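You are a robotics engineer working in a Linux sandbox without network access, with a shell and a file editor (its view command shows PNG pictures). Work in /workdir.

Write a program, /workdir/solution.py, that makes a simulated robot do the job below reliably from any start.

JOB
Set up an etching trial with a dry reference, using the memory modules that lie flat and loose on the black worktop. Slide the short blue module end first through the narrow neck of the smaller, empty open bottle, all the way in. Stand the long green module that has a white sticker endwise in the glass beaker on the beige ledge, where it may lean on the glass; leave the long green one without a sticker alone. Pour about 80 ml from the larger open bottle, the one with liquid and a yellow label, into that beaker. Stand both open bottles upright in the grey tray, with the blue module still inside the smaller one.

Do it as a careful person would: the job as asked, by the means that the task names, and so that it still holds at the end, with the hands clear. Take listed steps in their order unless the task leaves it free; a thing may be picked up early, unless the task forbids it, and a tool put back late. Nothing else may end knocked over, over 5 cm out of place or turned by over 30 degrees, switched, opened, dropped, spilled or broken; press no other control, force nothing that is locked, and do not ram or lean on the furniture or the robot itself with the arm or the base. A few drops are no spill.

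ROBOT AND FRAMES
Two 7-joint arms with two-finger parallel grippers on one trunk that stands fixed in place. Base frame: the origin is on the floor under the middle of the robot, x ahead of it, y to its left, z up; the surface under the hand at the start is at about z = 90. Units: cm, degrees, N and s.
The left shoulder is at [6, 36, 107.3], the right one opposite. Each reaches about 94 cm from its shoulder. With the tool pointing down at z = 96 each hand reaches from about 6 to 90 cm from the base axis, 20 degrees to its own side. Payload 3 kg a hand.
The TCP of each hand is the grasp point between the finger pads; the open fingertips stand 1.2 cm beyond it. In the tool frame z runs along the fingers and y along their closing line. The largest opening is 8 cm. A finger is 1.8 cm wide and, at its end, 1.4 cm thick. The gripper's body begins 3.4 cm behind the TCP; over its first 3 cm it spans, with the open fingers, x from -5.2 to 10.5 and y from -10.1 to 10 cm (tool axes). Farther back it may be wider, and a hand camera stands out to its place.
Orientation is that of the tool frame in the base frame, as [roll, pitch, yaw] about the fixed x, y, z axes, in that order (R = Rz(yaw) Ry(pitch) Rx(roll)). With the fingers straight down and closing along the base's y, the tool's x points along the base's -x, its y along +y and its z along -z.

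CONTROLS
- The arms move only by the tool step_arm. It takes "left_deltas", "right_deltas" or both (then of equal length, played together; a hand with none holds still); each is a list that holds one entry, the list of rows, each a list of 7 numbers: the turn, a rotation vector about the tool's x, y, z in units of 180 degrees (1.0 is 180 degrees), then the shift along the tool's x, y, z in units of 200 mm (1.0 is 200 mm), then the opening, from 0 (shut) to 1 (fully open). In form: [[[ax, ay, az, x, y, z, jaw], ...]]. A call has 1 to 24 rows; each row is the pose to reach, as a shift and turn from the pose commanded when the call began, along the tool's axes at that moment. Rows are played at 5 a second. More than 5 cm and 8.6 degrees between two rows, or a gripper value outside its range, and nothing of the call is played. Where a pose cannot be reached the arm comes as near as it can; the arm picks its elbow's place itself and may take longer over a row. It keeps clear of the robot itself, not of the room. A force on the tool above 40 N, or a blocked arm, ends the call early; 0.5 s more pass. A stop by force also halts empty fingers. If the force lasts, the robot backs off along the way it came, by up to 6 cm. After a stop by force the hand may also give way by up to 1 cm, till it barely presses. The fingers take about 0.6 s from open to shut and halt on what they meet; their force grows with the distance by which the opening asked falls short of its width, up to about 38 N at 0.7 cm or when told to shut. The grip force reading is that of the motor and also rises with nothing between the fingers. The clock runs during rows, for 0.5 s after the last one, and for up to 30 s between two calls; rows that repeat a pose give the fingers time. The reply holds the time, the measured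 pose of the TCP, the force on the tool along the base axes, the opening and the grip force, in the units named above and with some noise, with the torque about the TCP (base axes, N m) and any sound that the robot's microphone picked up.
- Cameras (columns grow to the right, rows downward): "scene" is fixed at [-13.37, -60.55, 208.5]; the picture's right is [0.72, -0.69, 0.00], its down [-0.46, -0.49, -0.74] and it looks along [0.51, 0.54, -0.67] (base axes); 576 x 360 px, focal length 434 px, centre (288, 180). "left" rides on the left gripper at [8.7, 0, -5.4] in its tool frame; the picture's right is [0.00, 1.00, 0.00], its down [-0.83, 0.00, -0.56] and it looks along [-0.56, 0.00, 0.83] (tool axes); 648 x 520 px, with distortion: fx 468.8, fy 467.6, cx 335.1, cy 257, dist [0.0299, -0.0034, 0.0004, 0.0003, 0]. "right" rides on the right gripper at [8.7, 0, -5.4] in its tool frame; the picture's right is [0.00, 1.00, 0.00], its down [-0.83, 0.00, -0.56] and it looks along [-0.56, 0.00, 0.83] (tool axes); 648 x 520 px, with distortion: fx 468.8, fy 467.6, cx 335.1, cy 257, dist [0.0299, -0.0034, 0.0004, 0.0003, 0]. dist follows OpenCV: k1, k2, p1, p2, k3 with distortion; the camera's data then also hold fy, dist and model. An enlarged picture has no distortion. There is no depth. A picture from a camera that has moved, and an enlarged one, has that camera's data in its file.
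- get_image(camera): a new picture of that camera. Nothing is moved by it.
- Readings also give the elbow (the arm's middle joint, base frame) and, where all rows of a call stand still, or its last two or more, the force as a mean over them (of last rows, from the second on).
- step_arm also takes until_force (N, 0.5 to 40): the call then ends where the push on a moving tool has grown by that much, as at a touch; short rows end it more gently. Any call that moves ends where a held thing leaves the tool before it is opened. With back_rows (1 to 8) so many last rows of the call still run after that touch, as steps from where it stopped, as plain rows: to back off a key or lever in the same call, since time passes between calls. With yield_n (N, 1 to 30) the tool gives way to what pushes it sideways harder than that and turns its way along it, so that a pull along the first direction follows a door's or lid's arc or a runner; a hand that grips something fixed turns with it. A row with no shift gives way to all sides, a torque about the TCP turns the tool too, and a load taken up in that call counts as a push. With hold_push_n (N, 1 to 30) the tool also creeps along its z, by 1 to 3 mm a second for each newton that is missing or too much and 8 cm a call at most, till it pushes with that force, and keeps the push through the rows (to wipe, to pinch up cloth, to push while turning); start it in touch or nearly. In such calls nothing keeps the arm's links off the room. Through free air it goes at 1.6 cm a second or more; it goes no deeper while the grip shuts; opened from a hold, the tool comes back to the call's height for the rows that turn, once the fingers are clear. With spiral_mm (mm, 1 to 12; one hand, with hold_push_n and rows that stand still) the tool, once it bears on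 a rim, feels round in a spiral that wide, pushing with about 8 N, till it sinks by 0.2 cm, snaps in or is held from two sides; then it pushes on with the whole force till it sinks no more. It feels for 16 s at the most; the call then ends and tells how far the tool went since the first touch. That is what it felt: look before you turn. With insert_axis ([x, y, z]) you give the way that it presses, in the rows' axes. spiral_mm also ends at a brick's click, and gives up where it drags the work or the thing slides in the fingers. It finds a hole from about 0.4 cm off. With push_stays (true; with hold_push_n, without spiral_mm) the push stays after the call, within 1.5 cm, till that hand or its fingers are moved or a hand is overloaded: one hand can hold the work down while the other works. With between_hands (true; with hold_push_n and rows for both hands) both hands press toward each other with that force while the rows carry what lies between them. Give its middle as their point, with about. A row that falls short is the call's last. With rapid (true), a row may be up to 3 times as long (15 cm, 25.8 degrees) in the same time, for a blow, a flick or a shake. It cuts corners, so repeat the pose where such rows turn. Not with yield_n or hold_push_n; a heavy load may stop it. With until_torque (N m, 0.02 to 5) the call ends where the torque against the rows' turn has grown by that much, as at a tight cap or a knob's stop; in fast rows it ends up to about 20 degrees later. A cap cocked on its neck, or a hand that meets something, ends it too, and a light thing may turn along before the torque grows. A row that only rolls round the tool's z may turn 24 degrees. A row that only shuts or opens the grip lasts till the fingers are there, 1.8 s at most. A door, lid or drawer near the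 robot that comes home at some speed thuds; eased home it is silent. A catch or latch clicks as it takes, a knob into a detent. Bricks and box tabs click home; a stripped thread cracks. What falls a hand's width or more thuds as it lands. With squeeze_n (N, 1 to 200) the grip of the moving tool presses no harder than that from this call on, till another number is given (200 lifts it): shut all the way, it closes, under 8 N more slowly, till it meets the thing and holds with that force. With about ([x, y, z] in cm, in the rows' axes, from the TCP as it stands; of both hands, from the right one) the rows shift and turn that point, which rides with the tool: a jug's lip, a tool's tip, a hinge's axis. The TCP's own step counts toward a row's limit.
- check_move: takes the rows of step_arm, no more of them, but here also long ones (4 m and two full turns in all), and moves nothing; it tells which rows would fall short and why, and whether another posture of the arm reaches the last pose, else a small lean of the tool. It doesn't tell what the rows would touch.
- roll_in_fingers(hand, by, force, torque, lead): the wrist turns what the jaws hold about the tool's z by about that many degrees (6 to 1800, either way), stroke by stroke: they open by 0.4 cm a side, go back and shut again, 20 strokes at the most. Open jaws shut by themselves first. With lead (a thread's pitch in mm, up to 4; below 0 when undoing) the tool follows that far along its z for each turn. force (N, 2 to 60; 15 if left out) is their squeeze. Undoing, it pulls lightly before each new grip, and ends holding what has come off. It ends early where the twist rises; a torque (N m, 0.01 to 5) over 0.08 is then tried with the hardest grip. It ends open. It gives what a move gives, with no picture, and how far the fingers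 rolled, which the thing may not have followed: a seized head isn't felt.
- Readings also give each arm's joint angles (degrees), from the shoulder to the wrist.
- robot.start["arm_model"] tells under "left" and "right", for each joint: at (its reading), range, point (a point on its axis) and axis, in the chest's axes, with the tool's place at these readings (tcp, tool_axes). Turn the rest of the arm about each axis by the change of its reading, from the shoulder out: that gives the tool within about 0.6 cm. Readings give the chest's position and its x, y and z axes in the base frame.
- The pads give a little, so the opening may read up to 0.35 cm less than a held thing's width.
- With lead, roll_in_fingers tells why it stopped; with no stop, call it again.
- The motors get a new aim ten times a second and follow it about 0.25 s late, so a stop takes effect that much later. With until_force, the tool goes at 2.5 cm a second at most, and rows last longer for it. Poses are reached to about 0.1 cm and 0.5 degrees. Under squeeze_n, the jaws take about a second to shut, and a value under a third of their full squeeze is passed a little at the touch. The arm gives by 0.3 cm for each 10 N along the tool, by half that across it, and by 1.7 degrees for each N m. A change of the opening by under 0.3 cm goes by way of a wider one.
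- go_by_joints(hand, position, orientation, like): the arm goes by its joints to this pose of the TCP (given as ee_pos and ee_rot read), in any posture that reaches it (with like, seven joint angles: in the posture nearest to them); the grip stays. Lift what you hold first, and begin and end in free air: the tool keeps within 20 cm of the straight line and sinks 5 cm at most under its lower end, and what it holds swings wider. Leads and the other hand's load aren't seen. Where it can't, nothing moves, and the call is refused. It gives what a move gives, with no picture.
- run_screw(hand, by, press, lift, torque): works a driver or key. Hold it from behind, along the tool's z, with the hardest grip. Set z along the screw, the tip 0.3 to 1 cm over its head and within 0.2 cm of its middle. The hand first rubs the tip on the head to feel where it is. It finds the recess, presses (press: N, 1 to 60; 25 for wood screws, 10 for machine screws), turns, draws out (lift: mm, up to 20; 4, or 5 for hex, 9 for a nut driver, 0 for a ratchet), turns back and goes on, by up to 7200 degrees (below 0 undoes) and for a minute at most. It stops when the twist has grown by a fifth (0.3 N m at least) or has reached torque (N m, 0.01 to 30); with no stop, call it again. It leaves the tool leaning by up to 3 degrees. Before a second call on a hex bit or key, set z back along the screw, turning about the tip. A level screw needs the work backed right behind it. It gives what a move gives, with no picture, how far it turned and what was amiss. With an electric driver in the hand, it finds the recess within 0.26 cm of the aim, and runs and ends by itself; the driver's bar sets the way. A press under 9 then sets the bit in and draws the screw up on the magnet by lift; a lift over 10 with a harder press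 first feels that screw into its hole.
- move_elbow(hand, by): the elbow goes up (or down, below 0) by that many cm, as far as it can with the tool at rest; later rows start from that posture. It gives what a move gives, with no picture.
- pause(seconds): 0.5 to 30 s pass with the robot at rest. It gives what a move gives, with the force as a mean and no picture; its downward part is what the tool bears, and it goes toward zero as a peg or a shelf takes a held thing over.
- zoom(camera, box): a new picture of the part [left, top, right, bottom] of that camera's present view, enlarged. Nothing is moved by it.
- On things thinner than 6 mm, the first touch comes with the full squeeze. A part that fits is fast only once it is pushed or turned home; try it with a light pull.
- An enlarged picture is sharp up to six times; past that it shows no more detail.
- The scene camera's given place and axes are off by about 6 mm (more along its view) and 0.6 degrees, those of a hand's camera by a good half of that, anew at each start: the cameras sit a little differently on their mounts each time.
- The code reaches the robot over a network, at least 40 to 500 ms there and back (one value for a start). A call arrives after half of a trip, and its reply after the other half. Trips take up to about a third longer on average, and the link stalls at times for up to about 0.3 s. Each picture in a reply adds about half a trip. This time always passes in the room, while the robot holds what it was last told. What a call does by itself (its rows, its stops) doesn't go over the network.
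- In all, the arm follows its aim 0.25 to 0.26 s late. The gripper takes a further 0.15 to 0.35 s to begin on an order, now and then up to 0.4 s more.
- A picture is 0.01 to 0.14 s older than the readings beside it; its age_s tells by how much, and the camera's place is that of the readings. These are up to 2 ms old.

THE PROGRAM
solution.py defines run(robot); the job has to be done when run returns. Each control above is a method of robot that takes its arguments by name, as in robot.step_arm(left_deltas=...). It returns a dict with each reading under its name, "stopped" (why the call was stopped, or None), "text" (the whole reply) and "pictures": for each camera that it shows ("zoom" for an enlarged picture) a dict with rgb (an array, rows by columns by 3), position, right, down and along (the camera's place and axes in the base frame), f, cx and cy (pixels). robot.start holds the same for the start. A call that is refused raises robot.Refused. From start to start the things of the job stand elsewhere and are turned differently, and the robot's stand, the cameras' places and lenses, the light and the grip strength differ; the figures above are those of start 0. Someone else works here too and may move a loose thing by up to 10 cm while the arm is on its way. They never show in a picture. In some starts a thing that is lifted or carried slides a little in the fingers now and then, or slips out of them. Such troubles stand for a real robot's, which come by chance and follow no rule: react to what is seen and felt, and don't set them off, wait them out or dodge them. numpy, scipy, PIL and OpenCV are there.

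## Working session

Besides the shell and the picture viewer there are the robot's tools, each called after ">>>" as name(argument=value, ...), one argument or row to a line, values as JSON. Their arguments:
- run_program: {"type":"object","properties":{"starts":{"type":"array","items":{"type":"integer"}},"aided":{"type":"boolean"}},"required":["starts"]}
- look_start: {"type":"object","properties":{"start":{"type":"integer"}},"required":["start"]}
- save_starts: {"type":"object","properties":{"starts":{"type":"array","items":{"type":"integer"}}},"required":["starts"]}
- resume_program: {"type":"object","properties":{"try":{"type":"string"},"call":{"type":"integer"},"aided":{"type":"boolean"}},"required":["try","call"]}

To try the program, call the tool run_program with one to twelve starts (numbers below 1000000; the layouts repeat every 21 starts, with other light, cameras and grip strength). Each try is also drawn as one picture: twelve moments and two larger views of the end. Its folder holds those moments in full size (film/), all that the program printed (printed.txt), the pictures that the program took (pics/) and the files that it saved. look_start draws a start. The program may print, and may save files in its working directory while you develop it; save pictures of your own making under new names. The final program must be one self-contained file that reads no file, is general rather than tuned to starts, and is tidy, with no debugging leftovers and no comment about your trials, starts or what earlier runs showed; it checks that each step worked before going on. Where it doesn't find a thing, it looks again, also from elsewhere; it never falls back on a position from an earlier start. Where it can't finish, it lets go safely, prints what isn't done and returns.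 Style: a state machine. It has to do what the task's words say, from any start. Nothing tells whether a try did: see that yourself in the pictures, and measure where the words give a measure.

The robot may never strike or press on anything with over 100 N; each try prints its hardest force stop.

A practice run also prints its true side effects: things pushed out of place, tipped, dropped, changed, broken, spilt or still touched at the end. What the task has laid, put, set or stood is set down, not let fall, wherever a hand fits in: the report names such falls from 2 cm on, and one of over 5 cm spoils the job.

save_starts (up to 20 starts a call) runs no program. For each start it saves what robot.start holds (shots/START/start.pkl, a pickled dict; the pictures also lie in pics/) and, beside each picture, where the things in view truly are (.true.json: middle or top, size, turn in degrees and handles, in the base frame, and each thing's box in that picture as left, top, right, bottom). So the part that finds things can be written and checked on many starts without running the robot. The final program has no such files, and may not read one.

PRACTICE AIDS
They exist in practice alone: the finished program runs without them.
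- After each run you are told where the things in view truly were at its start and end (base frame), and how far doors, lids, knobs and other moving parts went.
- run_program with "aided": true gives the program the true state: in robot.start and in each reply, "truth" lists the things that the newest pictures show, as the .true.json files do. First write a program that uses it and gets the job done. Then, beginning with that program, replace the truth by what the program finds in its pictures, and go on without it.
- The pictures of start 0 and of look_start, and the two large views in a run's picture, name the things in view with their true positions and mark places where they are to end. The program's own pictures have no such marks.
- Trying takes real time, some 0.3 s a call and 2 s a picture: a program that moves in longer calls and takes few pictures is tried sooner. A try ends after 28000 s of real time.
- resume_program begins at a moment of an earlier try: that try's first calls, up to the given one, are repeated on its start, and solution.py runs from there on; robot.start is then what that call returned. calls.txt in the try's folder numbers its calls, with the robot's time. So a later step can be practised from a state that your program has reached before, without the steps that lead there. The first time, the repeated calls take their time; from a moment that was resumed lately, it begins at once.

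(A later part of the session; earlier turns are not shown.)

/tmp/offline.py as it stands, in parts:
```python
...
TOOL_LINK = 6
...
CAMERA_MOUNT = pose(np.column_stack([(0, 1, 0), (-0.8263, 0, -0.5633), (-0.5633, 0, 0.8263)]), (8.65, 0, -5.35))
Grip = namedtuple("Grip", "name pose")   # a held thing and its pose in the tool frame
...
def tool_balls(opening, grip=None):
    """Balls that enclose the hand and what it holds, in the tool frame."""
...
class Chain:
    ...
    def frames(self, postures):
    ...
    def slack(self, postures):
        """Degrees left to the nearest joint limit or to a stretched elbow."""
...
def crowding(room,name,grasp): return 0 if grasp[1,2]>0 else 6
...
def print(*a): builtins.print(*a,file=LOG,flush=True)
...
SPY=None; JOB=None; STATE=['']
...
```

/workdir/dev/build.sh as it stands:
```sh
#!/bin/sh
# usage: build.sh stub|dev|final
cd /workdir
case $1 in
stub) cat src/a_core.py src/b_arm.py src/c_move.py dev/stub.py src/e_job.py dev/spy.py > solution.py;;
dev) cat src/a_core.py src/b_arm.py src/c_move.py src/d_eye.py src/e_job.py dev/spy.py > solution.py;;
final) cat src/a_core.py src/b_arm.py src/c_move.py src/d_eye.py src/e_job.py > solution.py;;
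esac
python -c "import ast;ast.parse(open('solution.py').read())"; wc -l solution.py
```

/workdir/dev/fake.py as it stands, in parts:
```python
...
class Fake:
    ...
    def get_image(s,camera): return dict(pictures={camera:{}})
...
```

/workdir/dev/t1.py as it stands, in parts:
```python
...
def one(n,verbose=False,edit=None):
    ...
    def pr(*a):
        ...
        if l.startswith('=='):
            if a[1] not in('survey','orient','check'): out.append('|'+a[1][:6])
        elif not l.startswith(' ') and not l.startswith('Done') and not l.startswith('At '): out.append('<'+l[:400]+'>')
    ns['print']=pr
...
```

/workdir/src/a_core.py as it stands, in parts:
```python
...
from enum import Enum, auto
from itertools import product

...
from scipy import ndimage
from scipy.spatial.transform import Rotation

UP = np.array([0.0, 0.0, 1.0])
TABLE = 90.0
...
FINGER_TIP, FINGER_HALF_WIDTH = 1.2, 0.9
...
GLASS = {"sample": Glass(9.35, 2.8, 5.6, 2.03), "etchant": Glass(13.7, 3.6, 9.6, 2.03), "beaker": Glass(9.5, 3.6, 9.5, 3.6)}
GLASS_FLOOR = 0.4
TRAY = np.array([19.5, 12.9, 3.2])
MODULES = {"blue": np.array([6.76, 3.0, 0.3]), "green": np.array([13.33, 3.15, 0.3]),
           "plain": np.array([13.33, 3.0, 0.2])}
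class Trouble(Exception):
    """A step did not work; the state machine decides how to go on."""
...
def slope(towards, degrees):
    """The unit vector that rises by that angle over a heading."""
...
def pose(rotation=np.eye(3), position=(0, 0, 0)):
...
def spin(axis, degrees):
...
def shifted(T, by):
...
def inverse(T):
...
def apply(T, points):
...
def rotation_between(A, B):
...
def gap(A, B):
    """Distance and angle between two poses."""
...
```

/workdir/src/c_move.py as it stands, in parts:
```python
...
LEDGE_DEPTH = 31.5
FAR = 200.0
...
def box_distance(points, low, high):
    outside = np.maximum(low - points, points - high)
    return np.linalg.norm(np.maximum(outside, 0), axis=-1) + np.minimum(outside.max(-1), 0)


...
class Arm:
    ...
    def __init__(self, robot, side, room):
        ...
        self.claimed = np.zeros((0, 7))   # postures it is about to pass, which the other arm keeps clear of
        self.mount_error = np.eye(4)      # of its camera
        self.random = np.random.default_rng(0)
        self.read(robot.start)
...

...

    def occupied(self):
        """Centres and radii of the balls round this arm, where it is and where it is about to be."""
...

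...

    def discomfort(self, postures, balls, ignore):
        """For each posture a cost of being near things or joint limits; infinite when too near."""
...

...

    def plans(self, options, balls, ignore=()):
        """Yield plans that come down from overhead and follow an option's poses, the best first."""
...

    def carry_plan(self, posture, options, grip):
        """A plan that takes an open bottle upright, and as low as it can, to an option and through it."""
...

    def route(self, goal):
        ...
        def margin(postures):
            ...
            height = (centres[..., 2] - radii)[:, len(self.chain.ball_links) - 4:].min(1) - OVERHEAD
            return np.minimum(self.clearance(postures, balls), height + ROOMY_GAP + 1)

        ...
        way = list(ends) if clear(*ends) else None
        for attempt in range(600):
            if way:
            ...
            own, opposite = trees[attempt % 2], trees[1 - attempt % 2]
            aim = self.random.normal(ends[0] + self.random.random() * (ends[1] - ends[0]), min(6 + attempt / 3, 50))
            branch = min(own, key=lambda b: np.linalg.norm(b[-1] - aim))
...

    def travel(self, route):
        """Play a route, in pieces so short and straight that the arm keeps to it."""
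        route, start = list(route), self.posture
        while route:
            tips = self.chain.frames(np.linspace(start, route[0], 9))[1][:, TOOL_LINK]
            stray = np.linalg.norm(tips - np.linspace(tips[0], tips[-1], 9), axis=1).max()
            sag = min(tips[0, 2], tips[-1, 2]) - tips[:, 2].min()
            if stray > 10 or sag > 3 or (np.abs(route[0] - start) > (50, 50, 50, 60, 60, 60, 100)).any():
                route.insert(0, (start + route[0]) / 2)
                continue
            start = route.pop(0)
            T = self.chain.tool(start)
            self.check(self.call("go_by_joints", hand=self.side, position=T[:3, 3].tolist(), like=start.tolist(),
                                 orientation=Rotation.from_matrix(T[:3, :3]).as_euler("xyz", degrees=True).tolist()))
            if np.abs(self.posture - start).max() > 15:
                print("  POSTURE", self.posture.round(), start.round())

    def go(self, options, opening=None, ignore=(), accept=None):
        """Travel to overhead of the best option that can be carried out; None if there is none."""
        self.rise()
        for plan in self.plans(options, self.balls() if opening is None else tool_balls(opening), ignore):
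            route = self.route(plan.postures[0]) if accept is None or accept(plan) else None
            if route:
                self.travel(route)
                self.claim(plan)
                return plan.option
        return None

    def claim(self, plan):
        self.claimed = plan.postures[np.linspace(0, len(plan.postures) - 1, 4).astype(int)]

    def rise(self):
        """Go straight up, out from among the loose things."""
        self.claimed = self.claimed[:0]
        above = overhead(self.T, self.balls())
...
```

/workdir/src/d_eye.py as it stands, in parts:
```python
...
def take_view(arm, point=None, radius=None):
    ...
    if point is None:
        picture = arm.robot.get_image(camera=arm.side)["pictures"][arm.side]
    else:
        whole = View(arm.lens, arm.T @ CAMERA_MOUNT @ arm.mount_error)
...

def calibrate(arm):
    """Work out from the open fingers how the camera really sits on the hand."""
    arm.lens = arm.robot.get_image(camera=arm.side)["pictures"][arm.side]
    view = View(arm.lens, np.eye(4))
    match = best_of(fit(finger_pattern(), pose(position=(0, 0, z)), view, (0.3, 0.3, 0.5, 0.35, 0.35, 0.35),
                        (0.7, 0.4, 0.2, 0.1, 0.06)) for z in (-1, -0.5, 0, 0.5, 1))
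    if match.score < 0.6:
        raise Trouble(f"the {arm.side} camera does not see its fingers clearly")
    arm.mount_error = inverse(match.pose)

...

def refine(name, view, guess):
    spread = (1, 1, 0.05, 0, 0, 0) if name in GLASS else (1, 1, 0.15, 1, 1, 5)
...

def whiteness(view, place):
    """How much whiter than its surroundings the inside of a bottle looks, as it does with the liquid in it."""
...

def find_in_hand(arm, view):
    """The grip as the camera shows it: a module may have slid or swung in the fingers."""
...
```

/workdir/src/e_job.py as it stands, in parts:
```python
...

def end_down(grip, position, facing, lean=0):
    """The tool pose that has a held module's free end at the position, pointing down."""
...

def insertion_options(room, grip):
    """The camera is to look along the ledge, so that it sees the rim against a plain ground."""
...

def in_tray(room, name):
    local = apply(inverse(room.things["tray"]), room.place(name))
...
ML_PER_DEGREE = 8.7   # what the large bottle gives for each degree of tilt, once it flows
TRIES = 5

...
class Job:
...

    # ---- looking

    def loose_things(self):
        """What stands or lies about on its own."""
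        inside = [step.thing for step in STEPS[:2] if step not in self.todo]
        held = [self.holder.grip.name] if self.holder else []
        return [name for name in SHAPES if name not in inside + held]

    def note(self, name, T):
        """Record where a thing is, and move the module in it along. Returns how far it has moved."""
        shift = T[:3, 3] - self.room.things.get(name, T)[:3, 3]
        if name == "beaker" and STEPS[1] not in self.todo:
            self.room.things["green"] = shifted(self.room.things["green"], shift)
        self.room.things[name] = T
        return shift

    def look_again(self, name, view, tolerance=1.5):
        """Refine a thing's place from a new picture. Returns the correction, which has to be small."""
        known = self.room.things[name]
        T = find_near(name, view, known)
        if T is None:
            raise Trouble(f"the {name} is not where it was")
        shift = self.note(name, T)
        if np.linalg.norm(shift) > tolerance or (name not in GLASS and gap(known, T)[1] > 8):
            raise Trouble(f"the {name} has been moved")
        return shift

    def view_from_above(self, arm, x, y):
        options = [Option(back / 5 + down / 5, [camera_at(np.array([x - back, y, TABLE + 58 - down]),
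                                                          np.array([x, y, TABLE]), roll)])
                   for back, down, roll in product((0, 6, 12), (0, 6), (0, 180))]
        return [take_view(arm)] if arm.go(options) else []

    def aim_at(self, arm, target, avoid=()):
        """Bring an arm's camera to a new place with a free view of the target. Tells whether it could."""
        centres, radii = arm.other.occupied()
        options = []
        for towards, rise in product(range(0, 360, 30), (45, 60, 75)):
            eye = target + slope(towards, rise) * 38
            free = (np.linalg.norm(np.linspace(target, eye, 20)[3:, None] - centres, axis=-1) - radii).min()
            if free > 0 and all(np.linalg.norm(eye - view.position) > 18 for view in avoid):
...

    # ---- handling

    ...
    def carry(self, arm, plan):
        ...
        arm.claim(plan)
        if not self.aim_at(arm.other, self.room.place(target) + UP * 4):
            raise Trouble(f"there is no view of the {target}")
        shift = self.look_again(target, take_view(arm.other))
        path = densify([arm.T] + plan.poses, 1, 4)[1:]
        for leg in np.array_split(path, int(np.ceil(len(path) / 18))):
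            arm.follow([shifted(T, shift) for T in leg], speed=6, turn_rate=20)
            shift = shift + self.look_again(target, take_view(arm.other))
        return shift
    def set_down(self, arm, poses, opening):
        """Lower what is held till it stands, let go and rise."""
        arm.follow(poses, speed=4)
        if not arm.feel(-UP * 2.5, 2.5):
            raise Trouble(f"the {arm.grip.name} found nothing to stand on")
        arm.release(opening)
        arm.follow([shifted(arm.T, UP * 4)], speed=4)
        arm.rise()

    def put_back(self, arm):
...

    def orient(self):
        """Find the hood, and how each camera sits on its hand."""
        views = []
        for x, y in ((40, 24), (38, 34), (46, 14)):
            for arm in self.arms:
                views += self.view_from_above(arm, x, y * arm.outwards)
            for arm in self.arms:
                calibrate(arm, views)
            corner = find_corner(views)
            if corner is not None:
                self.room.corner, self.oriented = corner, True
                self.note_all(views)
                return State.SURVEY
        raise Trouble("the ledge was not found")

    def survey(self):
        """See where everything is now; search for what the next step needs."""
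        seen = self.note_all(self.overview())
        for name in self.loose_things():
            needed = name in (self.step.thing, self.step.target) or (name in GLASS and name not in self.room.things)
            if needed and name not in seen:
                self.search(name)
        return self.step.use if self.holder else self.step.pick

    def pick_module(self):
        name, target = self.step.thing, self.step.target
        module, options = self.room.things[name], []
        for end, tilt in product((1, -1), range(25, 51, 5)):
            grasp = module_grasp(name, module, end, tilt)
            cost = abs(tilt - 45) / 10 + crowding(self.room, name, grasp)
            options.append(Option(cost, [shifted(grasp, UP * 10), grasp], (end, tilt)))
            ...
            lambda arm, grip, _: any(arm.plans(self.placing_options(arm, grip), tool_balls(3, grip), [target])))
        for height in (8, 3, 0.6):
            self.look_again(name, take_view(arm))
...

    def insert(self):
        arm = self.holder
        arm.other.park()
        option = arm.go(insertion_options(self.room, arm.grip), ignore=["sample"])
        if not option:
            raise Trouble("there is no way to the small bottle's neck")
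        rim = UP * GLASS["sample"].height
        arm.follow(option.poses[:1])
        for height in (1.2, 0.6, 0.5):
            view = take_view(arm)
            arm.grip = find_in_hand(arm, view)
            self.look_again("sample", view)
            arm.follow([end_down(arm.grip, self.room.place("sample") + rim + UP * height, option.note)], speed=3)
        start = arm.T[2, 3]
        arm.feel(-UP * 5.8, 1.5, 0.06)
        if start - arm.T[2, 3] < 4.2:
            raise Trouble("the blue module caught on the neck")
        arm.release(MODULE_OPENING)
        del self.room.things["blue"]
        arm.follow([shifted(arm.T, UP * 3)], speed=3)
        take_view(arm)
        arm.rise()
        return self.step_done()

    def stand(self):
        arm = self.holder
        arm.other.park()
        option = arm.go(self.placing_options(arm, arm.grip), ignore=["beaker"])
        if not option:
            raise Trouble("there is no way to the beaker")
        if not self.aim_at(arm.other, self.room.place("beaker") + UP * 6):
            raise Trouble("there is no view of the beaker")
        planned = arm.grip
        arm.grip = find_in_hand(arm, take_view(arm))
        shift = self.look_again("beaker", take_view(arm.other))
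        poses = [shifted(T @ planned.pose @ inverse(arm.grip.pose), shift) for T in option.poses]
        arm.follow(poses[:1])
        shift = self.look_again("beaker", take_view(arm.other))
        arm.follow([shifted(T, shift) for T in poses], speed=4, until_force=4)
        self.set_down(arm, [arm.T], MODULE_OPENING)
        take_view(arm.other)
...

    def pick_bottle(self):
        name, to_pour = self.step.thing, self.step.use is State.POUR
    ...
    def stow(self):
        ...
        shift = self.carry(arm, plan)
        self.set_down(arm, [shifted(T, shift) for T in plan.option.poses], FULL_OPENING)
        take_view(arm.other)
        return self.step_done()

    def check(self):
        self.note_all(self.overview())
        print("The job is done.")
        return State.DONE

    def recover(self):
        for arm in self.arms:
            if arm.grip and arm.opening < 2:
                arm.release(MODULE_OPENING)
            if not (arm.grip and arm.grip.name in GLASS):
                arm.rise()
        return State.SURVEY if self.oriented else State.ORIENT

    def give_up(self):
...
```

```bash
cd /workdir; python - <<'E'
s=open('src/d_eye.py').read()
a=s.index('SURE = '); b=s.index('def calibrate')
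s=s[:a]+'''SURE = {"tray": 0.6, "beaker": 0.38, "etchant": 0.45, "sample": 0.5, "blue": 0.8, "green": 0.8, "plain": 0.75}
LIQUID_WHITENESS = 0.15
FARTHEST_MOVE = 11.0   # of a thing between two looks


'''+s[b:]
a=s.index('def refine'); b=s.index('def whiteness')
s=s[:a]+'''def middle(name, T):
    """The middle of the face or rim by which a thing is found."""
    return apply(T, PATTERNS[name].points).mean(0)


def close_view(arm, name, T, margin=3.0):
    return take_view(arm, middle(name, T), np.linalg.norm(PATTERNS[name].points[:, :2], axis=1).max() + margin)


def refine(name, view, guess):
    spread = (1, 1, 0.05, 0, 0, 0) if name in GLASS else (1, 1, 0.15, 1, 1, 5)
    return fit(PATTERNS[name], guess, view, spread, (0.3, 0.2, 0.15, 0.1))


def is_other_glass(name, view, room, T):
    """Whether what looks like a rim lies in line with other glassware, which is full of such rings."""
    ray = np.linspace(view.position, 2 * middle(name, T) - view.position, 200)
    return name in GLASS and any(thing_distance(other, apply(inverse(place), ray[ray[:, 2] > TABLE])).min() < -0.5
                                 for other, place in room.things.items() if other in GLASS and other != name)


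def match_near(name, view, room, known, reach=FARTHEST_MOVE):
    """The best fit of a thing that stands or lies within the reach of a known pose."""
    found = [shifted(T, UP * (known - T)[2, 3]) for _, T in sweep(name, view, known[:2, 3] - reach, known[:2, 3] + reach)]
    near = [T for T in found if gap(known, T)[0] < 2][:3]
    far = [T for T in found[:5] if gap(known, T)[0] >= 2 and not is_other_glass(name, view, room, T)][:2]
    score, T = best_of(refine(name, view, T) for T in near + far)
    if name == "tray" and score and T[:3, 0] @ known[:3, 0] < 0:   # its two ends look alike
        T = T @ pose(spin(UP, 180))
    return Match(score, T)


def find_near(name, view, room):
    """The pose of a thing that has been seen before, or None."""
    match = match_near(name, view, room, room.things[name])
    print("  near %s %.2f" % (name, match.score), match.score and (match.pose - room.things[name])[:3, 3])
    return match.pose if match.score > SURE[name] else None


def find(name, views, room):
    """The pose of a thing anywhere in the pictures, or None. Each new find is checked in an enlarged picture."""
    known = room.things.get(name)
    if known is not None:
        match = best_of(refine(name, view, known) for view in views)
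        print("  still %s %.2f %.2f" % (name, match.score, gap(known, match.pose)[0]))
        if match.score > max(SURE[name], 0.9 * (name == "tray")) and gap(known, match.pose)[0] < 0.7:
            return known
    low, high = room.corner + (-LEDGE_DEPTH, 0), room.corner + (22, 100)
    found = [(match, view) for view in views for match in sweep(name, view, low, high)[:6]
             if not is_other_glass(name, view, room, match.pose)]
    for (_, guess), view in sorted(found, key=lambda entry: -entry[0].score)[:4]:
        close = close_view(view.arm, name, guess)
        score, T = match_near(name, close, room, guess, 2)
        print("  find %s %.2f %.2f" % (name, _, score), guess[:2, 3])
        if score > SURE[name] and (name not in BOTTLES or
                                   (whiteness(view, T[:3, 3]) > LIQUID_WHITENESS) == (name == "etchant")):
            return T
    return None


'''+s[b:]
a=s.index('def find_in_hand')
s=s[:a]+'''def follow_module(name, view, expected, pivot):
    """The pose of a module that may have slid along its length or swung about a point; None if not seen."""
    spread, reaches = (0.5, 0.2, 0.5, 2, 5, 3), (0.4, 0.25, 0.15, 0.1, 0.07)
    match = fit(PATTERNS[name], expected, view, spread, reaches)
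    if match.score < 0.8:
        about = pose(position=apply(inverse(expected), pivot))
        starts = [expected @ about @ pose(spin((0, 1, 0), swing), (slide, 0, 0)) @ inverse(about)
                  for swing, slide in product(range(-24, 25, 6), np.arange(-1.5, 1.6, 0.5))]
        match = best_of(fit(PATTERNS[name], start, view, spread, reaches) for start in starts)
    print("  module %.2f" % match.score, (inverse(expected) @ match.pose)[:3, 3], np.degrees(rotation_between(np.eye(4), inverse(expected) @ match.pose)))
    return match.pose if match.score > 0.55 else None


def find_in_hand(arm, view):
    """The grip on a module as the hand's camera shows it."""
    arm.check_grip()
    T = follow_module(arm.grip.name, view, arm.T @ arm.grip.pose, arm.T[:3, 3])
    if T is None:
        raise Trouble(f"the {arm.grip.name} module is not seen in the fingers")
    return Grip(arm.grip.name, inverse(arm.T) @ T)


def blue_share(view, place, low, high):
    """How much of a bottle's inside, between two heights, looks blue."""
    offsets = plane_grid((-1.5, -1.5), (1.6, 1.6), 0.15, 0).reshape(-1, 3)
    levels = view.levels(place + offsets + np.linspace(low, high, 20)[:, None, None] * UP)
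    return np.mean((levels[..., 2] - levels[..., 0] > 0.35) & (levels[..., 2] - levels[..., 1] > 0.15))
'''
open('src/d_eye.py','w').write(s)

s=open('src/a_core.py').read()
s=s.replace('GLASS_FLOOR = 0.4\n','BOTTLES = ("sample", "etchant")\nGLASS_FLOOR = 0.4\n')
s=s.replace('from itertools import product','from functools import reduce\nfrom itertools import islice, product')
open('src/a_core.py','w').write(s)

s=open('src/c_move.py').read()
s=s.replace('''    outside = np.maximum(low - points, points - high)
    return np.linalg.norm(np.maximum(outside, 0), axis=-1) + np.minimum(outside.max(-1), 0)''','''    """Distance of points from a box; below zero inside it."""
    outside = np.moveaxis(np.maximum(low - points, points - high), -1, 0)
    return np.sqrt(sum(np.maximum(part, 0) ** 2 for part in outside)) + np.minimum(reduce(np.maximum, outside), 0)''')
s=s.replace('''        self.mount_error = np.eye(4)      # of its camera
''','''        self.lens = None                  # a picture of its camera, for the camera's data
        self.mount_error = np.eye(4)      # of that camera
''')
a=s.index('    def occupied'); b=s.index('    def discomfort')
s=s[:a]+'''    def occupied(self, ahead=True):
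        """Centres and radii of the balls round this arm, where it is and, looking ahead, where it is about to be."""
        centres, radii = self.chain.balls(np.vstack([self.posture, self.claimed]) if ahead else self.posture, self.balls())
        return centres.reshape(-1, 3), np.tile(radii, len(centres))

    def clearance(self, postures, balls, ignore=(), ahead=True):
        centres, radii = self.chain.balls(postures, balls)
        theirs, their_radii = self.other.occupied(ahead)
        near = box_distance(theirs, centres.min((0, 1)), centres.max((0, 1))) < 20
        to_other = (cdist(centres.reshape(-1, 3), theirs[near]) - their_radii[near]).min(1, initial=FAR)
        to_other = (to_other.reshape(-1, len(radii)) - radii).min(1) - 2
        tool = slice(len(self.chain.ball_links), None)
        to_own = (np.linalg.norm(centres[:, tool, None] - centres[:, None, :7], axis=-1)
                  - radii[tool, None] - radii[:7]).min((1, 2)) - 1
        return np.minimum(self.room.clearance(centres, radii, ignore), np.minimum(to_other, to_own))

'''+s[b:]
a=s.index('    def plans'); b=s.index('    def carry_plan')
s=s[:a]+'''    def endings(self, option, balls, ignore):
        """The best few postures in which an option can end, as (cost, option, posture)."""
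        postures = self.chain.postures(option.poses[-1]) if self.tool_fits(option.poses, balls, ignore) else []
        if not len(postures):
            return
        change = np.abs(postures - self.posture)
        travel = change.max(1) + change[:, [0, 2]].min(1) + np.abs(postures - self.home)[:, :3].max(1)
        costs = option.cost + self.discomfort(postures, balls, ignore) + travel / 120
        for _ in range(3):
            best = costs.argmin()
            if np.isfinite(costs[best]):
                yield costs[best], option, postures[best]
                costs[np.abs(postures - postures[best]).max(1) < 30] = np.inf

    def plans(self, options, balls, ignore=()):
        """Yield plans that come down from overhead and follow an option's poses, the best first."""
        waiting, ranked = sorted(options, key=lambda option: option.cost), []
        while waiting or ranked:
            if not ranked or (waiting and waiting[0].cost + 1 < ranked[0][0]):
                ranked = sorted([*ranked, *self.endings(waiting.pop(0), balls, ignore)], key=lambda entry: entry[0])
                continue
            _, option, last = ranked.pop(0)
            poses = [overhead(option.poses[0], balls)] + option.poses
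            cost, passed = self.trace(last, poses[::-1], balls, ignore)
            if np.isfinite(cost) and self.chain.slack(passed).min() > 8:
                yield Plan(option, poses, passed[::-1])

'''+s[b:]
s=s.replace('np.minimum(self.clearance(postures, balls), height','np.minimum(self.clearance(postures, balls, ahead=False), height')
s=s.replace('for attempt in range(600):','for attempt in range(300):').replace('min(6 + attempt / 3, 50)','min(8 + attempt / 2, 50)')
a=s.index('    def travel'); b=s.index('    def claim')
s=s[:a]+'''    def travel(self, route):
        """Play a route, in pieces so short and straight that the arm keeps to it. Tells whether it did."""
        route, start = list(route), self.posture
        while route:
            tips = self.chain.frames(np.linspace(start, route[0], 9))[1][:, TOOL_LINK]
            stray = np.linalg.norm(tips - np.linspace(tips[0], tips[-1], 9), axis=1).max()
            sag = min(tips[0, 2], tips[-1, 2]) - tips[:, 2].min()
            if stray > 10 or sag > 3 or (np.abs(route[0] - start) > (50, 50, 50, 60, 60, 60, 100)).any():
                route.insert(0, (start + route[0]) / 2)
                continue
            start = route.pop(0)
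            T = self.chain.tool(start)
            self.check(self.call("go_by_joints", hand=self.side, position=T[:3, 3].tolist(), like=start.tolist(),
                                 orientation=Rotation.from_matrix(T[:3, :3]).as_euler("xyz", degrees=True).tolist()))
            if np.abs(self.posture - start).max() > 15:
                print("  POSTURE", self.posture.round(), start.round())
                return False
        return True

    def go(self, options, opening=None, ignore=(), accept=None):
        """Travel to overhead of the best option that can be carried out; None if there is none."""
        self.rise()
        balls = self.balls() if opening is None else tool_balls(opening)
        for plan in islice(filter(accept, self.plans(options, balls, ignore)), 10):
            for _ in range(3):
                route = self.route(plan.postures[0])
                if not route:
                    break
                if self.travel(route):
                    self.claim(plan)
                    return plan.option
        return None

'''+s[b:]
open('src/c_move.py','w').write(s)
s=open('src/a_core.py').read()
s=s.replace('from scipy.spatial.transform','from scipy.spatial.distance import cdist\nfrom scipy.spatial.transform')
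open('src/a_core.py','w').write(s)

s=open('src/e_job.py').read()
s=s.replace('''def end_down(''','''def crowding(room, grasp):
    """The cost of a grasp whose fingers would come down on the module that is to be left alone."""
    if "plain" not in room.things:
        return 0
    tips = [(-FINGER_HALF_WIDTH, side * y, FINGER_TIP) for side in (1, -1) for y in np.arange(1.6, 3.8, 0.5)]
    return 6 * (thing_distance("plain", apply(inverse(room.things["plain"]) @ grasp, tips)).min() < 0.5)


def end_down(''')
s=s.replace('TRIES = 5','TRIES = 6')
a=s.index('    # ---- looking'); b=s.index('    # ---- handling')
s=s[:a]+'''    # ---- looking

    def note(self, name, T):
        """Record where a thing is, and move the module in it along. Returns how far it has moved."""
        shift = T[:3, 3] - self.room.things.get(name, T)[:3, 3]
        if name == "beaker" and STEPS[1] not in self.todo:
            self.room.things["green"] = shifted(self.room.things["green"], shift)
        self.room.things[name] = T
        return shift

    def look_again(self, name, view, tolerance=1.8):
        """Refine a thing's place from a new picture. Returns the correction, which has to be small."""
        known, T = self.room.things[name], find_near(name, view, self.room)
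        if T is None:
            raise Trouble(f"the {name} is not where it was")
        shift = self.note(name, T)
        if np.linalg.norm(shift) > tolerance or (name not in GLASS and gap(known, T)[1] > 8):
            raise Trouble(f"the {name} has been moved")
        return shift

    def watch(self, arm, name):
        """Look again at a thing with the camera of an arm that has been aimed at it."""
        return self.look_again(name, close_view(arm, name, self.room.things[name], 5))

    def note_all(self, names, views):
        """Find things in the pictures, the easier ones first. Returns those that were not seen."""
        missing = []
        for name in sorted(names, key=list(PATTERNS).index):
            T = find(name, views, self.room)
            if T is None:
                missing.append(name)
            else:
                self.note(name, T)
        return missing

    def overview(self):
        """A picture from high over the ledge with each free hand."""
        x, y = self.room.corner
        placed = [arm for arm, dy in ((self.left, 66), (self.right, 22))
                  if not arm.grip and self.hover(arm, x - 14, y + dy)]
        return [take_view(arm) for arm in placed]

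    def hover(self, arm, x, y):
        options = [Option(back / 5 + down / 5, [camera_at(np.array([x - back, y, TABLE + 58 - down]),
                                                          np.array([x, y, TABLE]), roll)])
                   for back, down, roll in product((0, 6, 12), (0, 6), (0, 180))]
        return arm.go(options) is not None

    def aim_at(self, arm, points, avoid=()):
        """Bring an arm's camera to a place with a free view of the points. Tells whether it could."""
        centres, radii = arm.other.occupied()
        target, options = points.mean(0), []
        for towards, rise, distance in product(range(0, 360, 30), (35, 50, 65, 80), (36, 52)):
            eye = target + slope(towards, rise) * distance
            rays = np.linspace(points[::6], eye, 20)[1:]
            hidden = (cdist(rays.reshape(-1, 3), centres) < radii).any(1).reshape(len(rays), -1).any(0).mean()
            if hidden < 0.6 and all(np.linalg.norm(eye - view.position) > 18 for view in avoid):
                cost = 8 * hidden + abs(rise - 65) / 20 + distance / 40
                options += [Option(cost, [camera_at(eye, target, roll)]) for roll in range(0, 360, 90)]
        return arm.go(options) is not None

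    def observe(self, arm, name):
        """Aim an arm's camera at a thing that the other arm is about to go to."""
        if not self.aim_at(arm, apply(self.room.things[name], PATTERNS[name].points)):
            raise Trouble(f"there is no view of the {name}")

    def search(self, name):
        """Look for a thing from other places: where it was, then along the ledge and the worktop."""
        places = [self.room.corner + (dx, dy) for dx in ((8, -16) if name in MODULES else (-16, 8))
                  for dy in (40, 15, 65, 90)]
        if name in self.room.things:
            places[:0] = [self.room.place(name)[:2]] * 2
        views = []
        for place in places:
            T = pose(position=(*place, TABLE))
            arm = self.holder.other if self.holder else self.by_distance(T[:3, 3])[0]
            if not self.holder:
                arm.other.park()
            if self.aim_at(arm, apply(T, PATTERNS[name].points), views[-1:]):
                views = [take_view(arm)]
                if not self.note_all([name], views):
                    return
        raise Trouble(f"the {name} was not found")

'''+s[b:]
s=s.replace('''        if not self.aim_at(arm.other, self.room.place(target) + UP * 4):
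            raise Trouble(f"there is no view of the {target}")
        shift = self.look_again(target, take_view(arm.other))
''','''        self.observe(arm.other, target)
        shift = self.watch(arm.other, target)
''').replace('shift = shift + self.look_again(target, take_view(arm.other))','shift = shift + self.watch(arm.other, target)')
a=s.index('    def orient'); b=s.index('    def pick_module')
s=s[:a]+'''    def orient(self):
        """Find how each camera sits on its hand, and where the hood is."""
        views = []
        for x, y in ((40, 24), (38, 34), (46, 14), (40, 4)):
            for arm in self.arms:
                if arm.lens is None:
                    calibrate(arm)
            if all(arm.lens for arm in self.arms):
                views += [take_view(arm) for arm in self.arms]
                corner = find_corner(views)
                if corner is not None:
                    self.room.corner, self.oriented = corner, True
                    return State.SURVEY
            for arm in self.arms:
                self.hover(arm, x, y * arm.outwards)
        raise Trouble("the ledge was not found")

    def survey(self):
        """See where everything is now; search for what the next step needs."""
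        names = {"tray", *GLASS, self.step.thing} | ({"plain"} if self.step.thing in MODULES else set())
        if self.holder:
            names.remove(self.holder.grip.name)
        for name in self.note_all(names, self.overview()):
            if name in (self.step.thing, self.step.target) or (name in GLASS and name not in self.room.things):
                self.search(name)
        return self.step.use if self.holder else self.step.pick

'''+s[b:]
s=s.replace('crowding(self.room, name, grasp)','crowding(self.room, grasp)').replace('for height in (8, 3, 0.6):','for height in (3, 0.6):')
a=s.index('    def insert'); b=s.index('    def pick_bottle')
s=s[:a]+'''    def insert(self):
        """Line the module's end up with the neck in the hand's own camera, and slide it in."""
        arm = self.holder
        arm.other.park()
        option = arm.go(insertion_options(self.room, arm.grip), ignore=["sample"])
        if not option:
            raise Trouble("there is no way to the small bottle's neck")
        arm.follow(option.poses[:1])
        for height in (1.0,) + (0.5,) * 9:
            view = take_view(arm)
            arm.grip = find_in_hand(arm, view)
            self.look_again("sample", view)
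            aim = end_down(arm.grip, self.room.place("sample") + UP * (GLASS["sample"].height + height), option.note)
            error = (aim - arm.T)[:3, 3] @ (arm.T @ arm.grip.pose)[:3, :3]
            print("  error", error, gap(aim, arm.T)[1])
            if (np.abs(error) < (0.2, 0.06, 0.2)).all() and gap(aim, arm.T)[1] < 2:
                arm.feel(-UP * 5.8, 1.5, 0.06)
                if aim[2, 3] - arm.T[2, 3] > 4.2:
                    break
                arm.follow([shifted(arm.T, UP * (aim - arm.T)[2, 3])], speed=3)
            else:
                arm.follow([aim], speed=3)
        else:
            raise Trouble("the blue module does not go through the neck")
        arm.release(MODULE_OPENING)
        arm.follow([shifted(arm.T, UP * 3)], speed=3)
        share = blue_share(take_view(arm), self.room.place("sample"), 1.5, 5.5)
        print("  blue share %.3f" % share)
        arm.rise()
        if share < 0.02:
            raise Trouble("the blue module is not seen in the bottle")
        del self.room.things["blue"]
        return self.step_done()

    def stand(self):
        """Lower the module onto the beaker's floor, already leaning, while the other hand watches the beaker."""
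        arm = self.holder
        arm.other.park()
        option = arm.go(self.placing_options(arm, arm.grip), ignore=["beaker"])
        if not option:
            raise Trouble("there is no way to the beaker")
        self.observe(arm.other, "beaker")
        way, shift = [T @ arm.grip.pose for T in option.poses], np.zeros(3)
        for leg in (way[:1], way[1:2], way[2:]):
            arm.grip = find_in_hand(arm, take_view(arm))
            shift = shift + self.watch(arm.other, "beaker")
            arm.follow([shifted(T, shift) @ inverse(arm.grip.pose) for T in leg], speed=4, until_force=4)
        self.set_down(arm, [], MODULE_OPENING)
        expected = self.room.things["green"]
        T = follow_module("green", take_view(arm), expected, self.room.place("beaker"))
        arm.rise()
        if T is None or not in_beaker(self.room, T):
            raise Trouble("the green module is not seen standing in the beaker")
        self.room.things["green"] = T
        return self.step_done()

'''+s[b:]
s=s.replace('''        """Lower what is held till it stands, let go and rise."""
        arm.follow(poses, speed=4)
''','''        """Lower what is held till it stands, let go and draw the fingers off."""
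        if poses:
            arm.follow(poses, speed=4, until_force=4)
''').replace('''        arm.follow([shifted(arm.T, UP * 4)], speed=4)
        arm.rise()
''','''        arm.follow([shifted(arm.T, UP * 4)], speed=4)
''')
s=s.replace('''def in_tray(''','''def in_beaker(room, module):
    foot = min(apply(module, np.array([(1, 0, 0), (-1, 0, 0)]) * MODULES["green"] / 2), key=lambda end: end[2])
    return np.linalg.norm(foot - room.place("beaker")) < GLASS["beaker"].radius


def in_tray(''')
s=s.replace('''            self.look_again("beaker", take_view(arm.other))
            tilt = 87''','''            self.watch(arm.other, "beaker")
            tilt = 87''').replace('''                take_view(arm.other)
                if self.poured''','''                close_view(arm.other, "beaker", self.room.things["beaker"], 6)
                if self.poured''')
s=s.replace('''FULL_OPENING)
        take_view(arm.other)
        return self.step_done()

    def check(self):
        self.note_all(self.overview())
        print("The job is done.")
        return State.DONE
''','''FULL_OPENING)
        arm.rise()
        self.watch(arm.other, name)
        if not in_tray(self.room, name):
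            raise Trouble(f"the {name} bottle does not stand in the tray")
        return self.step_done()

    def check(self):
        """With the hands clear, see that it all still holds."""
        for name in self.note_all({"tray", *GLASS}, self.overview()):
            self.search(name)
        self.todo = [step for step in STEPS if step.use is State.STOW and not in_tray(self.room, step.thing)]
        if self.todo:
            raise Trouble("a bottle is no longer in the tray")
        print("The job is done.")
        return State.DONE
''')
s=s.replace('''        return State.SURVEY if self.oriented else State.ORIENT
''','''        if not self.oriented:
            return State.ORIENT
        return State.SURVEY if self.todo else State.CHECK
''')
open('src/e_job.py','w').write(s)
s=open('src/d_eye.py').read()
s=s.replace('''    arm.lens = arm.robot.get_image(camera=arm.side)["pictures"][arm.side]
    view = View(arm.lens, np.eye(4))''','''    picture = arm.robot.get_image(camera=arm.side)["pictures"][arm.side]
    view = View(picture, np.eye(4))''').replace('''    if match.score < 0.6:
        raise Trouble(f"the {arm.side} camera does not see its fingers clearly")
    arm.mount_error = inverse(match.pose)''','''    if match.score > 0.6:
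        arm.lens, arm.mount_error = picture, inverse(match.pose)''')
open('src/d_eye.py','w').write(s)
E
cat > dev/stub.py <<'E'


NAMES=dict(blue='laptop memory module',green='memory module',sample='sample bottle',etchant='etchant bottle',beaker='lab beaker',tray='laptop tray',plain='plain')
class SView: pass
def take_view(arm,*a):
    v=SView(); v.position=(arm.T@CAMERA_MOUNT)[:3,3]; v.arm=arm; return v
def calibrate(arm): arm.lens=True
def true_pose(name):
    if name=='plain': return pose(spin(UP,-99),[*(find_corner(0)+(10.1,42.2)),90.1])
    t=SPY.truth[NAMES[name]]; c=np.array(t['centre'],float)
    if name in GLASS: return pose(position=[c[0],c[1],t['foot_top_z'][0]])
    if name=='tray': return pose(spin(UP,t['yaw']),[c[0],c[1],TABLE])
    return pose(spin(UP,t['yaw']),c)
def find_corner(views): return np.array(SPY.truth['column stand']['centre'][:2])-[98.9,21.9]+[63.2,-43.5]
def find(name,views,room): return true_pose(name)
def find_near(name,view,room): return true_pose(name)
def follow_module(name,view,expected,pivot): return expected
def blue_share(*a): return 1
E
sed -i 's#src/c_move.py dev/stub.py#src/c_move.py src/d_eye.py dev/stub.py#' dev/t1.py dev/build.sh
python - <<'E'
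s=open('/workdir/dev/t1.py').read()
s=s.replace("if a[1] not in('survey','orient','check')","if a[1] not in('survey','orient','check')").replace("elif not l.startswith(' ')","elif 'POSTURE' in l: pass\n        elif not l.startswith(' ')")
open('/workdir/dev/t1.py','w').write(s)
E
(OMP_NUM_THREADS=1 timeout 560 python -u dev/t1.py 0 1 2 3 4 5 6 7 8 9 10 > /tmp/o1 2>&1 &  OMP_NUM_THREADS=1 timeout 560 python -u dev/t1.py 11 12 13 14 15 16 17 18 19 20 >/tmp/o2 2>&1; wait); cat /tmp/o1 /tmp/o2 | cut -c1-700
```

```text
0 |pick_m r c0.0 y72 p45 s31 |insert r c0.0 y-89 p45 s27 |pick_m r c0.0 y81 p45 s38 |stand r c0.0 y-30 p65 s14 |pick_b l c0.0 y59 p20 s33 |pour l c0.3 y29 p20 tw0 h2 s51 |stow l c0.2 y0 p20 h6 s48 |pick_b r c0.0 y0 p90 s39 |stow r c0.5 y-59 p90 h2 s14 <The job is done.> <END real 13> go 60
1 |pick_m r c0.0 y72 p45 s37 |insert r c1.0 y119 p45 s19 |pick_m r c0.0 y81 p45 s43 |stand r c0.0 y-29 p65 s13 |pick_b l c0.7 y75 p30 s24 |pour l c0.2 y59 p30 tw0 h6 s28 |stow l c0.0 y59 p30 h6 s42 |pick_b r c0.7 y-150 p70 s22 |stow r c0.6 y134 p70 h2 s21 <The job is done.> <END real 15> go 65
2 |pick_m r c0.0 y72 p45 s37 |insert r c1.4 y134 p45 s48 |pick_m r c0.5 y81 p50 s38 |stand r c0.5 y0 p60 s10 |pick_b l c0.0 y59 p20 s18 |pour l c0.2 y44 p20 tw0 h2 s26 |stow l c0.6 y-30 p20 h6 s41 |pick_b l c0.0 y59 p90 s26 |stow l c1.9 y14 p90 h12 s62 <The job is done.> <END real 50> go 81
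3 |pick_m r c0.0 y72 p45 s34 |insert r c1.0 y-59 p45 s12 |pick_m r c0.0 y81 p45 s39 |stand r c0.1 y-29 p65 s21 |pick_b l c0.0 y-120 p20 s33 |pour l c0.4 y-104 p20 tw-30 h16 s4 |stow l c0.1 y-89 p20 h6 s7 <Traceback (most recent call last):
  File "/tmp/offline.py", line 1625, in run
    try: JOB.run()
         ~~~~~~~^^
  File "/tmp/offline.py", line 1208, in run
    state = getattr(self, state.name.lower())()
  File "/tmp/offline.py", line 1618, in g
    STATE[0]=name; print('==',name,'real %.0f'%(time.time()-SPY.t0)); return f(self)
                                                                > <END real 20> go 38
4 |pick_m r c0.0 y72 p45 s37 |insert r c0.0 y90 p45 s17 |pick_m r c0.0 y81 p45 s43 |stand r c0.2 y-14 p65 s13 |pick_b l c0.0 y75 p20 s30 |pour l c0.2 y60 p20 tw0 h2 s46 |stow l c0.4 y105 p20 h6 s43 |pick_b r c0.0 y-90 p90 s21 |stow r c0.2 y-119 p90 h6 s10 <The job is done.> <END real 28> go 62
5 |pick_m r c0.0 y72 p45 s31 |insert r c0.5 y105 p45 s17 |pick_m r c0.0 y81 p45 s35 |stand r c0.1 y-14 p65 s14 |pick_b l c0.0 y135 p20 s46 |pour l c0.6 y104 p20 tw30 h12 s21 |stow l c0.1 y90 p20 h12 s39 |pick_b r c0.0 y-30 p90 s17 |stow r c0.1 y-45 p90 h6 s52 <The job is done.> <END real 14> go 70
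6 |pick_m r c0.0 y72 p45 s31 |insert r c0.0 y-90 p45 s29 |pick_m r c0.0 y81 p45 s36 |stand r c1.2 y44 p65 s23 |pick_b l c0.0 y59 p20 s37 |pour l c0.0 y59 p20 tw0 h2 s52 |stow l c0.0 y59 p20 h6 s34 |pick_b r c0.0 y0 p90 s27 |stow r c0.1 y-14 p90 h2 s58 <The job is done.> <END real 7> go 52
7 |pick_m r c1.0 y72 p55 s18 |insert r c0.0 y-89 p35 s25 |pick_m r c1.0 y81 p55 s33 |stand r c0.0 y-15 p55 s33 |pick_b l c0.0 y-120 p20 s38 |pour l c0.2 y-119 p20 tw-30 h2 s7 |stow l c2.1 y165 p20 h12 s49 |pick_b r c0.0 y-149 p90 s41 |stow r c1.8 y-120 p90 h16 s32 <The job is done.> <END real 23> go 70
8 |pick_m r c0.0 y72 p45 s28 |insert r c1.4 y-44 p45 s16 |pick_m r c0.0 y81 p45 s35 |stand r c0.2 y-14 p65 s15 |pick_b l c0.0 y119 p20 s35 |pour l c0.7 y59 p20 tw0 h12 s56 |stow l c0.0 y60 p20 h6 s34 |pick_b r c0.0 y0 p90 s25 |stow r c0.4 y-45 p90 h6 s42 <The job is done.> <END real 11> go 64
9 |pick_m r c0.0 y72 p45 s37 |insert r c1.0 y119 p45 s27 |pick_m r c0.0 y81 p45 s46 |stand r c0.2 y-29 p65 s11 |pick_b l c0.0 y-120 p20 s32 |pour l c0.2 y-120 p20 tw-30 h16 s7 |stow l c0.0 y-119 p20 h6 s23 |pick_b r c0.7 y-150 p70 s29 |stow r c0.6 y134 p70 h6 s16 <The job is done.> <END real 22> go 61
10 |pick_m r c0.0 y72 p45 s28 |insert r c1.0 y-59 p45 s13 |pick_m r c0.0 y81 p45 s35 |stand r c0.3 y0 p65 s14 |pick_b l c0.0 y-149 p20 s49 |pour l c0.5 y-150 p20 tw-60 h2 s15 |stow l c0.1 y-164 p20 h16 s57 |pick_b r c0.0 y-30 p90 s20 |stow r c0.2 y-59 p90 h6 s26 <The job is done.> <END real 16> go 57
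11 |pick_m r c0.0 y72 p45 s30 |insert r c0.0 y90 p45 s32 |pick_m r c0.0 y81 p45 s38 |stand r c0.9 y29 p65 s50 |pick_b l c0.0 y59 p20 s14 |pour l c0.4 y44 p20 tw30 h2 s12 |stow l c0.0 y44 p20 h6 s33 |pick_b l c0.0 y90 p90 s37 |stow l c1.8 y60 p90 h6 s29 <The job is done.> <END real 28> go 66
12 |pick_m r c0.0 y72 p45 s34 |insert r c0.5 y-74 p45 s8 |pick_m r c0.0 y81 p45 s39 |stand r c0.5 y0 p65 s10 |pick_b l c0.0 y-149 p20 s41 |pour l c0.5 y-149 p20 tw-60 h2 s10 |stow l c0.1 y-164 p20 h16 s53 |pick_b r c1.4 y-120 p50 s27 |stow r c1.0 y120 p50 h2 s14 <The job is done.> <END real 23> go 57
13 |pick_m r c0.0 y72 p45 s34 |insert r c1.0 y-60 p45 s13 |pick_m r c0.0 y81 p45 s37 |stand r c0.1 y-14 p65 s14 |pick_b l c0.0 y-90 p20 s31 |pour l c0.4 y-74 p20 tw30 h2 s7 |stow l c1.9 y-119 p20 h12 s29 |pick_b r c0.0 y0 p90 s18 |stow r c1.8 y30 p90 h16 s44 <The job is done.> <END real 27> go 60
14 |pick_m r c0.0 y72 p45 s31 |insert r c0.0 y90 p45 s22 |pick_m r c0.0 y81 p45 s38 |stand r c0.0 y-15 p65 s24 |pick_b l c0.0 y180 p20 s49 |pour l c0.9 y-120 p20 tw-30 h2 s17 |stow l c0.1 y-104 p20 h6 s26 |pick_b r c0.0 y0 p90 s32 |stow r c0.4 y-45 p90 h6 s51 <The job is done.> <END real 10> go 54
15 |pick_m r c0.0 y72 p45 s37 |insert r c1.0 y-120 p45 s22 |pick_m r c0.0 y81 p45 s48 |stand r c0.4 y-15 p65 s17 |pick_b l c0.0 y14 p20 s20 |pour l c0.4 y0 p20 tw30 h2 s26 |stow l c0.0 y0 p20 h6 s41 |pick_b r c0.0 y150 p90 s19 |stow r c0.2 y119 p90 h6 s8 <The job is done.> <END real 16> go 57
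16 |pick_m r c0.0 y72 p45 s35 |insert r c0.0 y-89 p45 s30 |pick_m r c0.0 y81 p45 s41 |stand r c0.0 y-30 p65 s20 |pick_b l c0.0 y59 p20 s41 |pour l c0.0 y60 p20 tw0 h2 s55 |stow l c0.0 y59 p20 h6 s64 |pick_b r c0.0 y0 p90 s38 |stow r c0.4 y-45 p90 h6 s26 <The job is done.> <END real 9> go 61
17 |pick_m r c0.0 y72 p45 s28 |insert r c0.0 y-89 p45 s31 |pick_m r c0.5 y81 p50 s33 |stand r c1.5 y59 p60 s14 |pick_b l c0.0 y105 p20 s47 |pour l c0.2 y90 p20 tw0 h2 s40 <POUR: there is no view of the beaker> |recove |pour l c0.2 y90 p20 tw0 h2 s40 <POUR: there is no view of the beaker> |recove |pour l c0.2 y90 p20 tw0 h2 s40 <POUR: there is no view of the beaker> |recove |pour l c0.2 y90 p20 tw0 h2 s40 <POUR: there is no view of the beaker> |recove |pour l c0.2 y90 p20 tw0 h2 s40 <POUR: there is no view of the beaker> |recove |pour l c0.2 y90 p20 tw0 h2 s40 <POUR: there is no view of the beaker> |give_u <Not done: 80 ml into the beaker; the large bottle into the tray; the small bottle into
18 |pick_m r c1.5 y72 p60 s12 |insert r c0.0 y-90 p30 s18 |pick_m r c1.5 y81 p60 s34 |stand r c0.0 y-30 p50 s21 |pick_b l c0.0 y150 p20 s49 |pour l c1.2 y60 p20 tw30 h6 s50 <POUR: there is no view of the beaker> |recove |pour l c1.2 y60 p20 tw30 h6 s50 <POUR: there is no view of the beaker> |recove |pour l c1.2 y60 p20 tw30 h6 s50 <POUR: there is no view of the beaker> |recove |pour l c1.2 y60 p20 tw30 h6 s50 <POUR: there is no view of the beaker> |recove |pour l c1.2 y60 p20 tw30 h6 s50 <POUR: there is no view of the beaker> |recove |pour l c1.2 y60 p20 tw30 h6 s50 <POUR: there is no view of the beaker> |give_u <Not done: 80 ml into the beaker; the large bottle into the tray; the small bott
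19 |pick_m r c0.0 y72 p45 s34 |insert r c1.0 y-60 p45 s11 |pick_m r c0.0 y81 p45 s37 |stand r c0.2 y-14 p65 s15 |pick_b l c0.0 y-105 p20 s34 |pour l c0.4 y-120 p20 tw-30 h2 s16 |stow l c0.0 y-119 p20 h12 s27 |pick_b r c0.7 y-120 p70 s25 |stow r c0.0 y-120 p70 h2 s35 <The job is done.> <END real 20> go 58
20 |pick_m r c0.0 y72 p45 s37 |insert r c1.0 y-60 p45 s11 |pick_m r c0.0 y81 p45 s43 |stand r c0.1 y-14 p65 s11 |pick_b l c0.0 y165 p20 s33 |pour l c0.9 y104 p20 tw30 h12 s36 |stow l c0.0 y105 p20 h6 s52 |pick_b r c0.7 y180 p70 s30 |stow r c0.4 y-135 p70 h2 s33 <The job is done.> <END real 34> go 66
```

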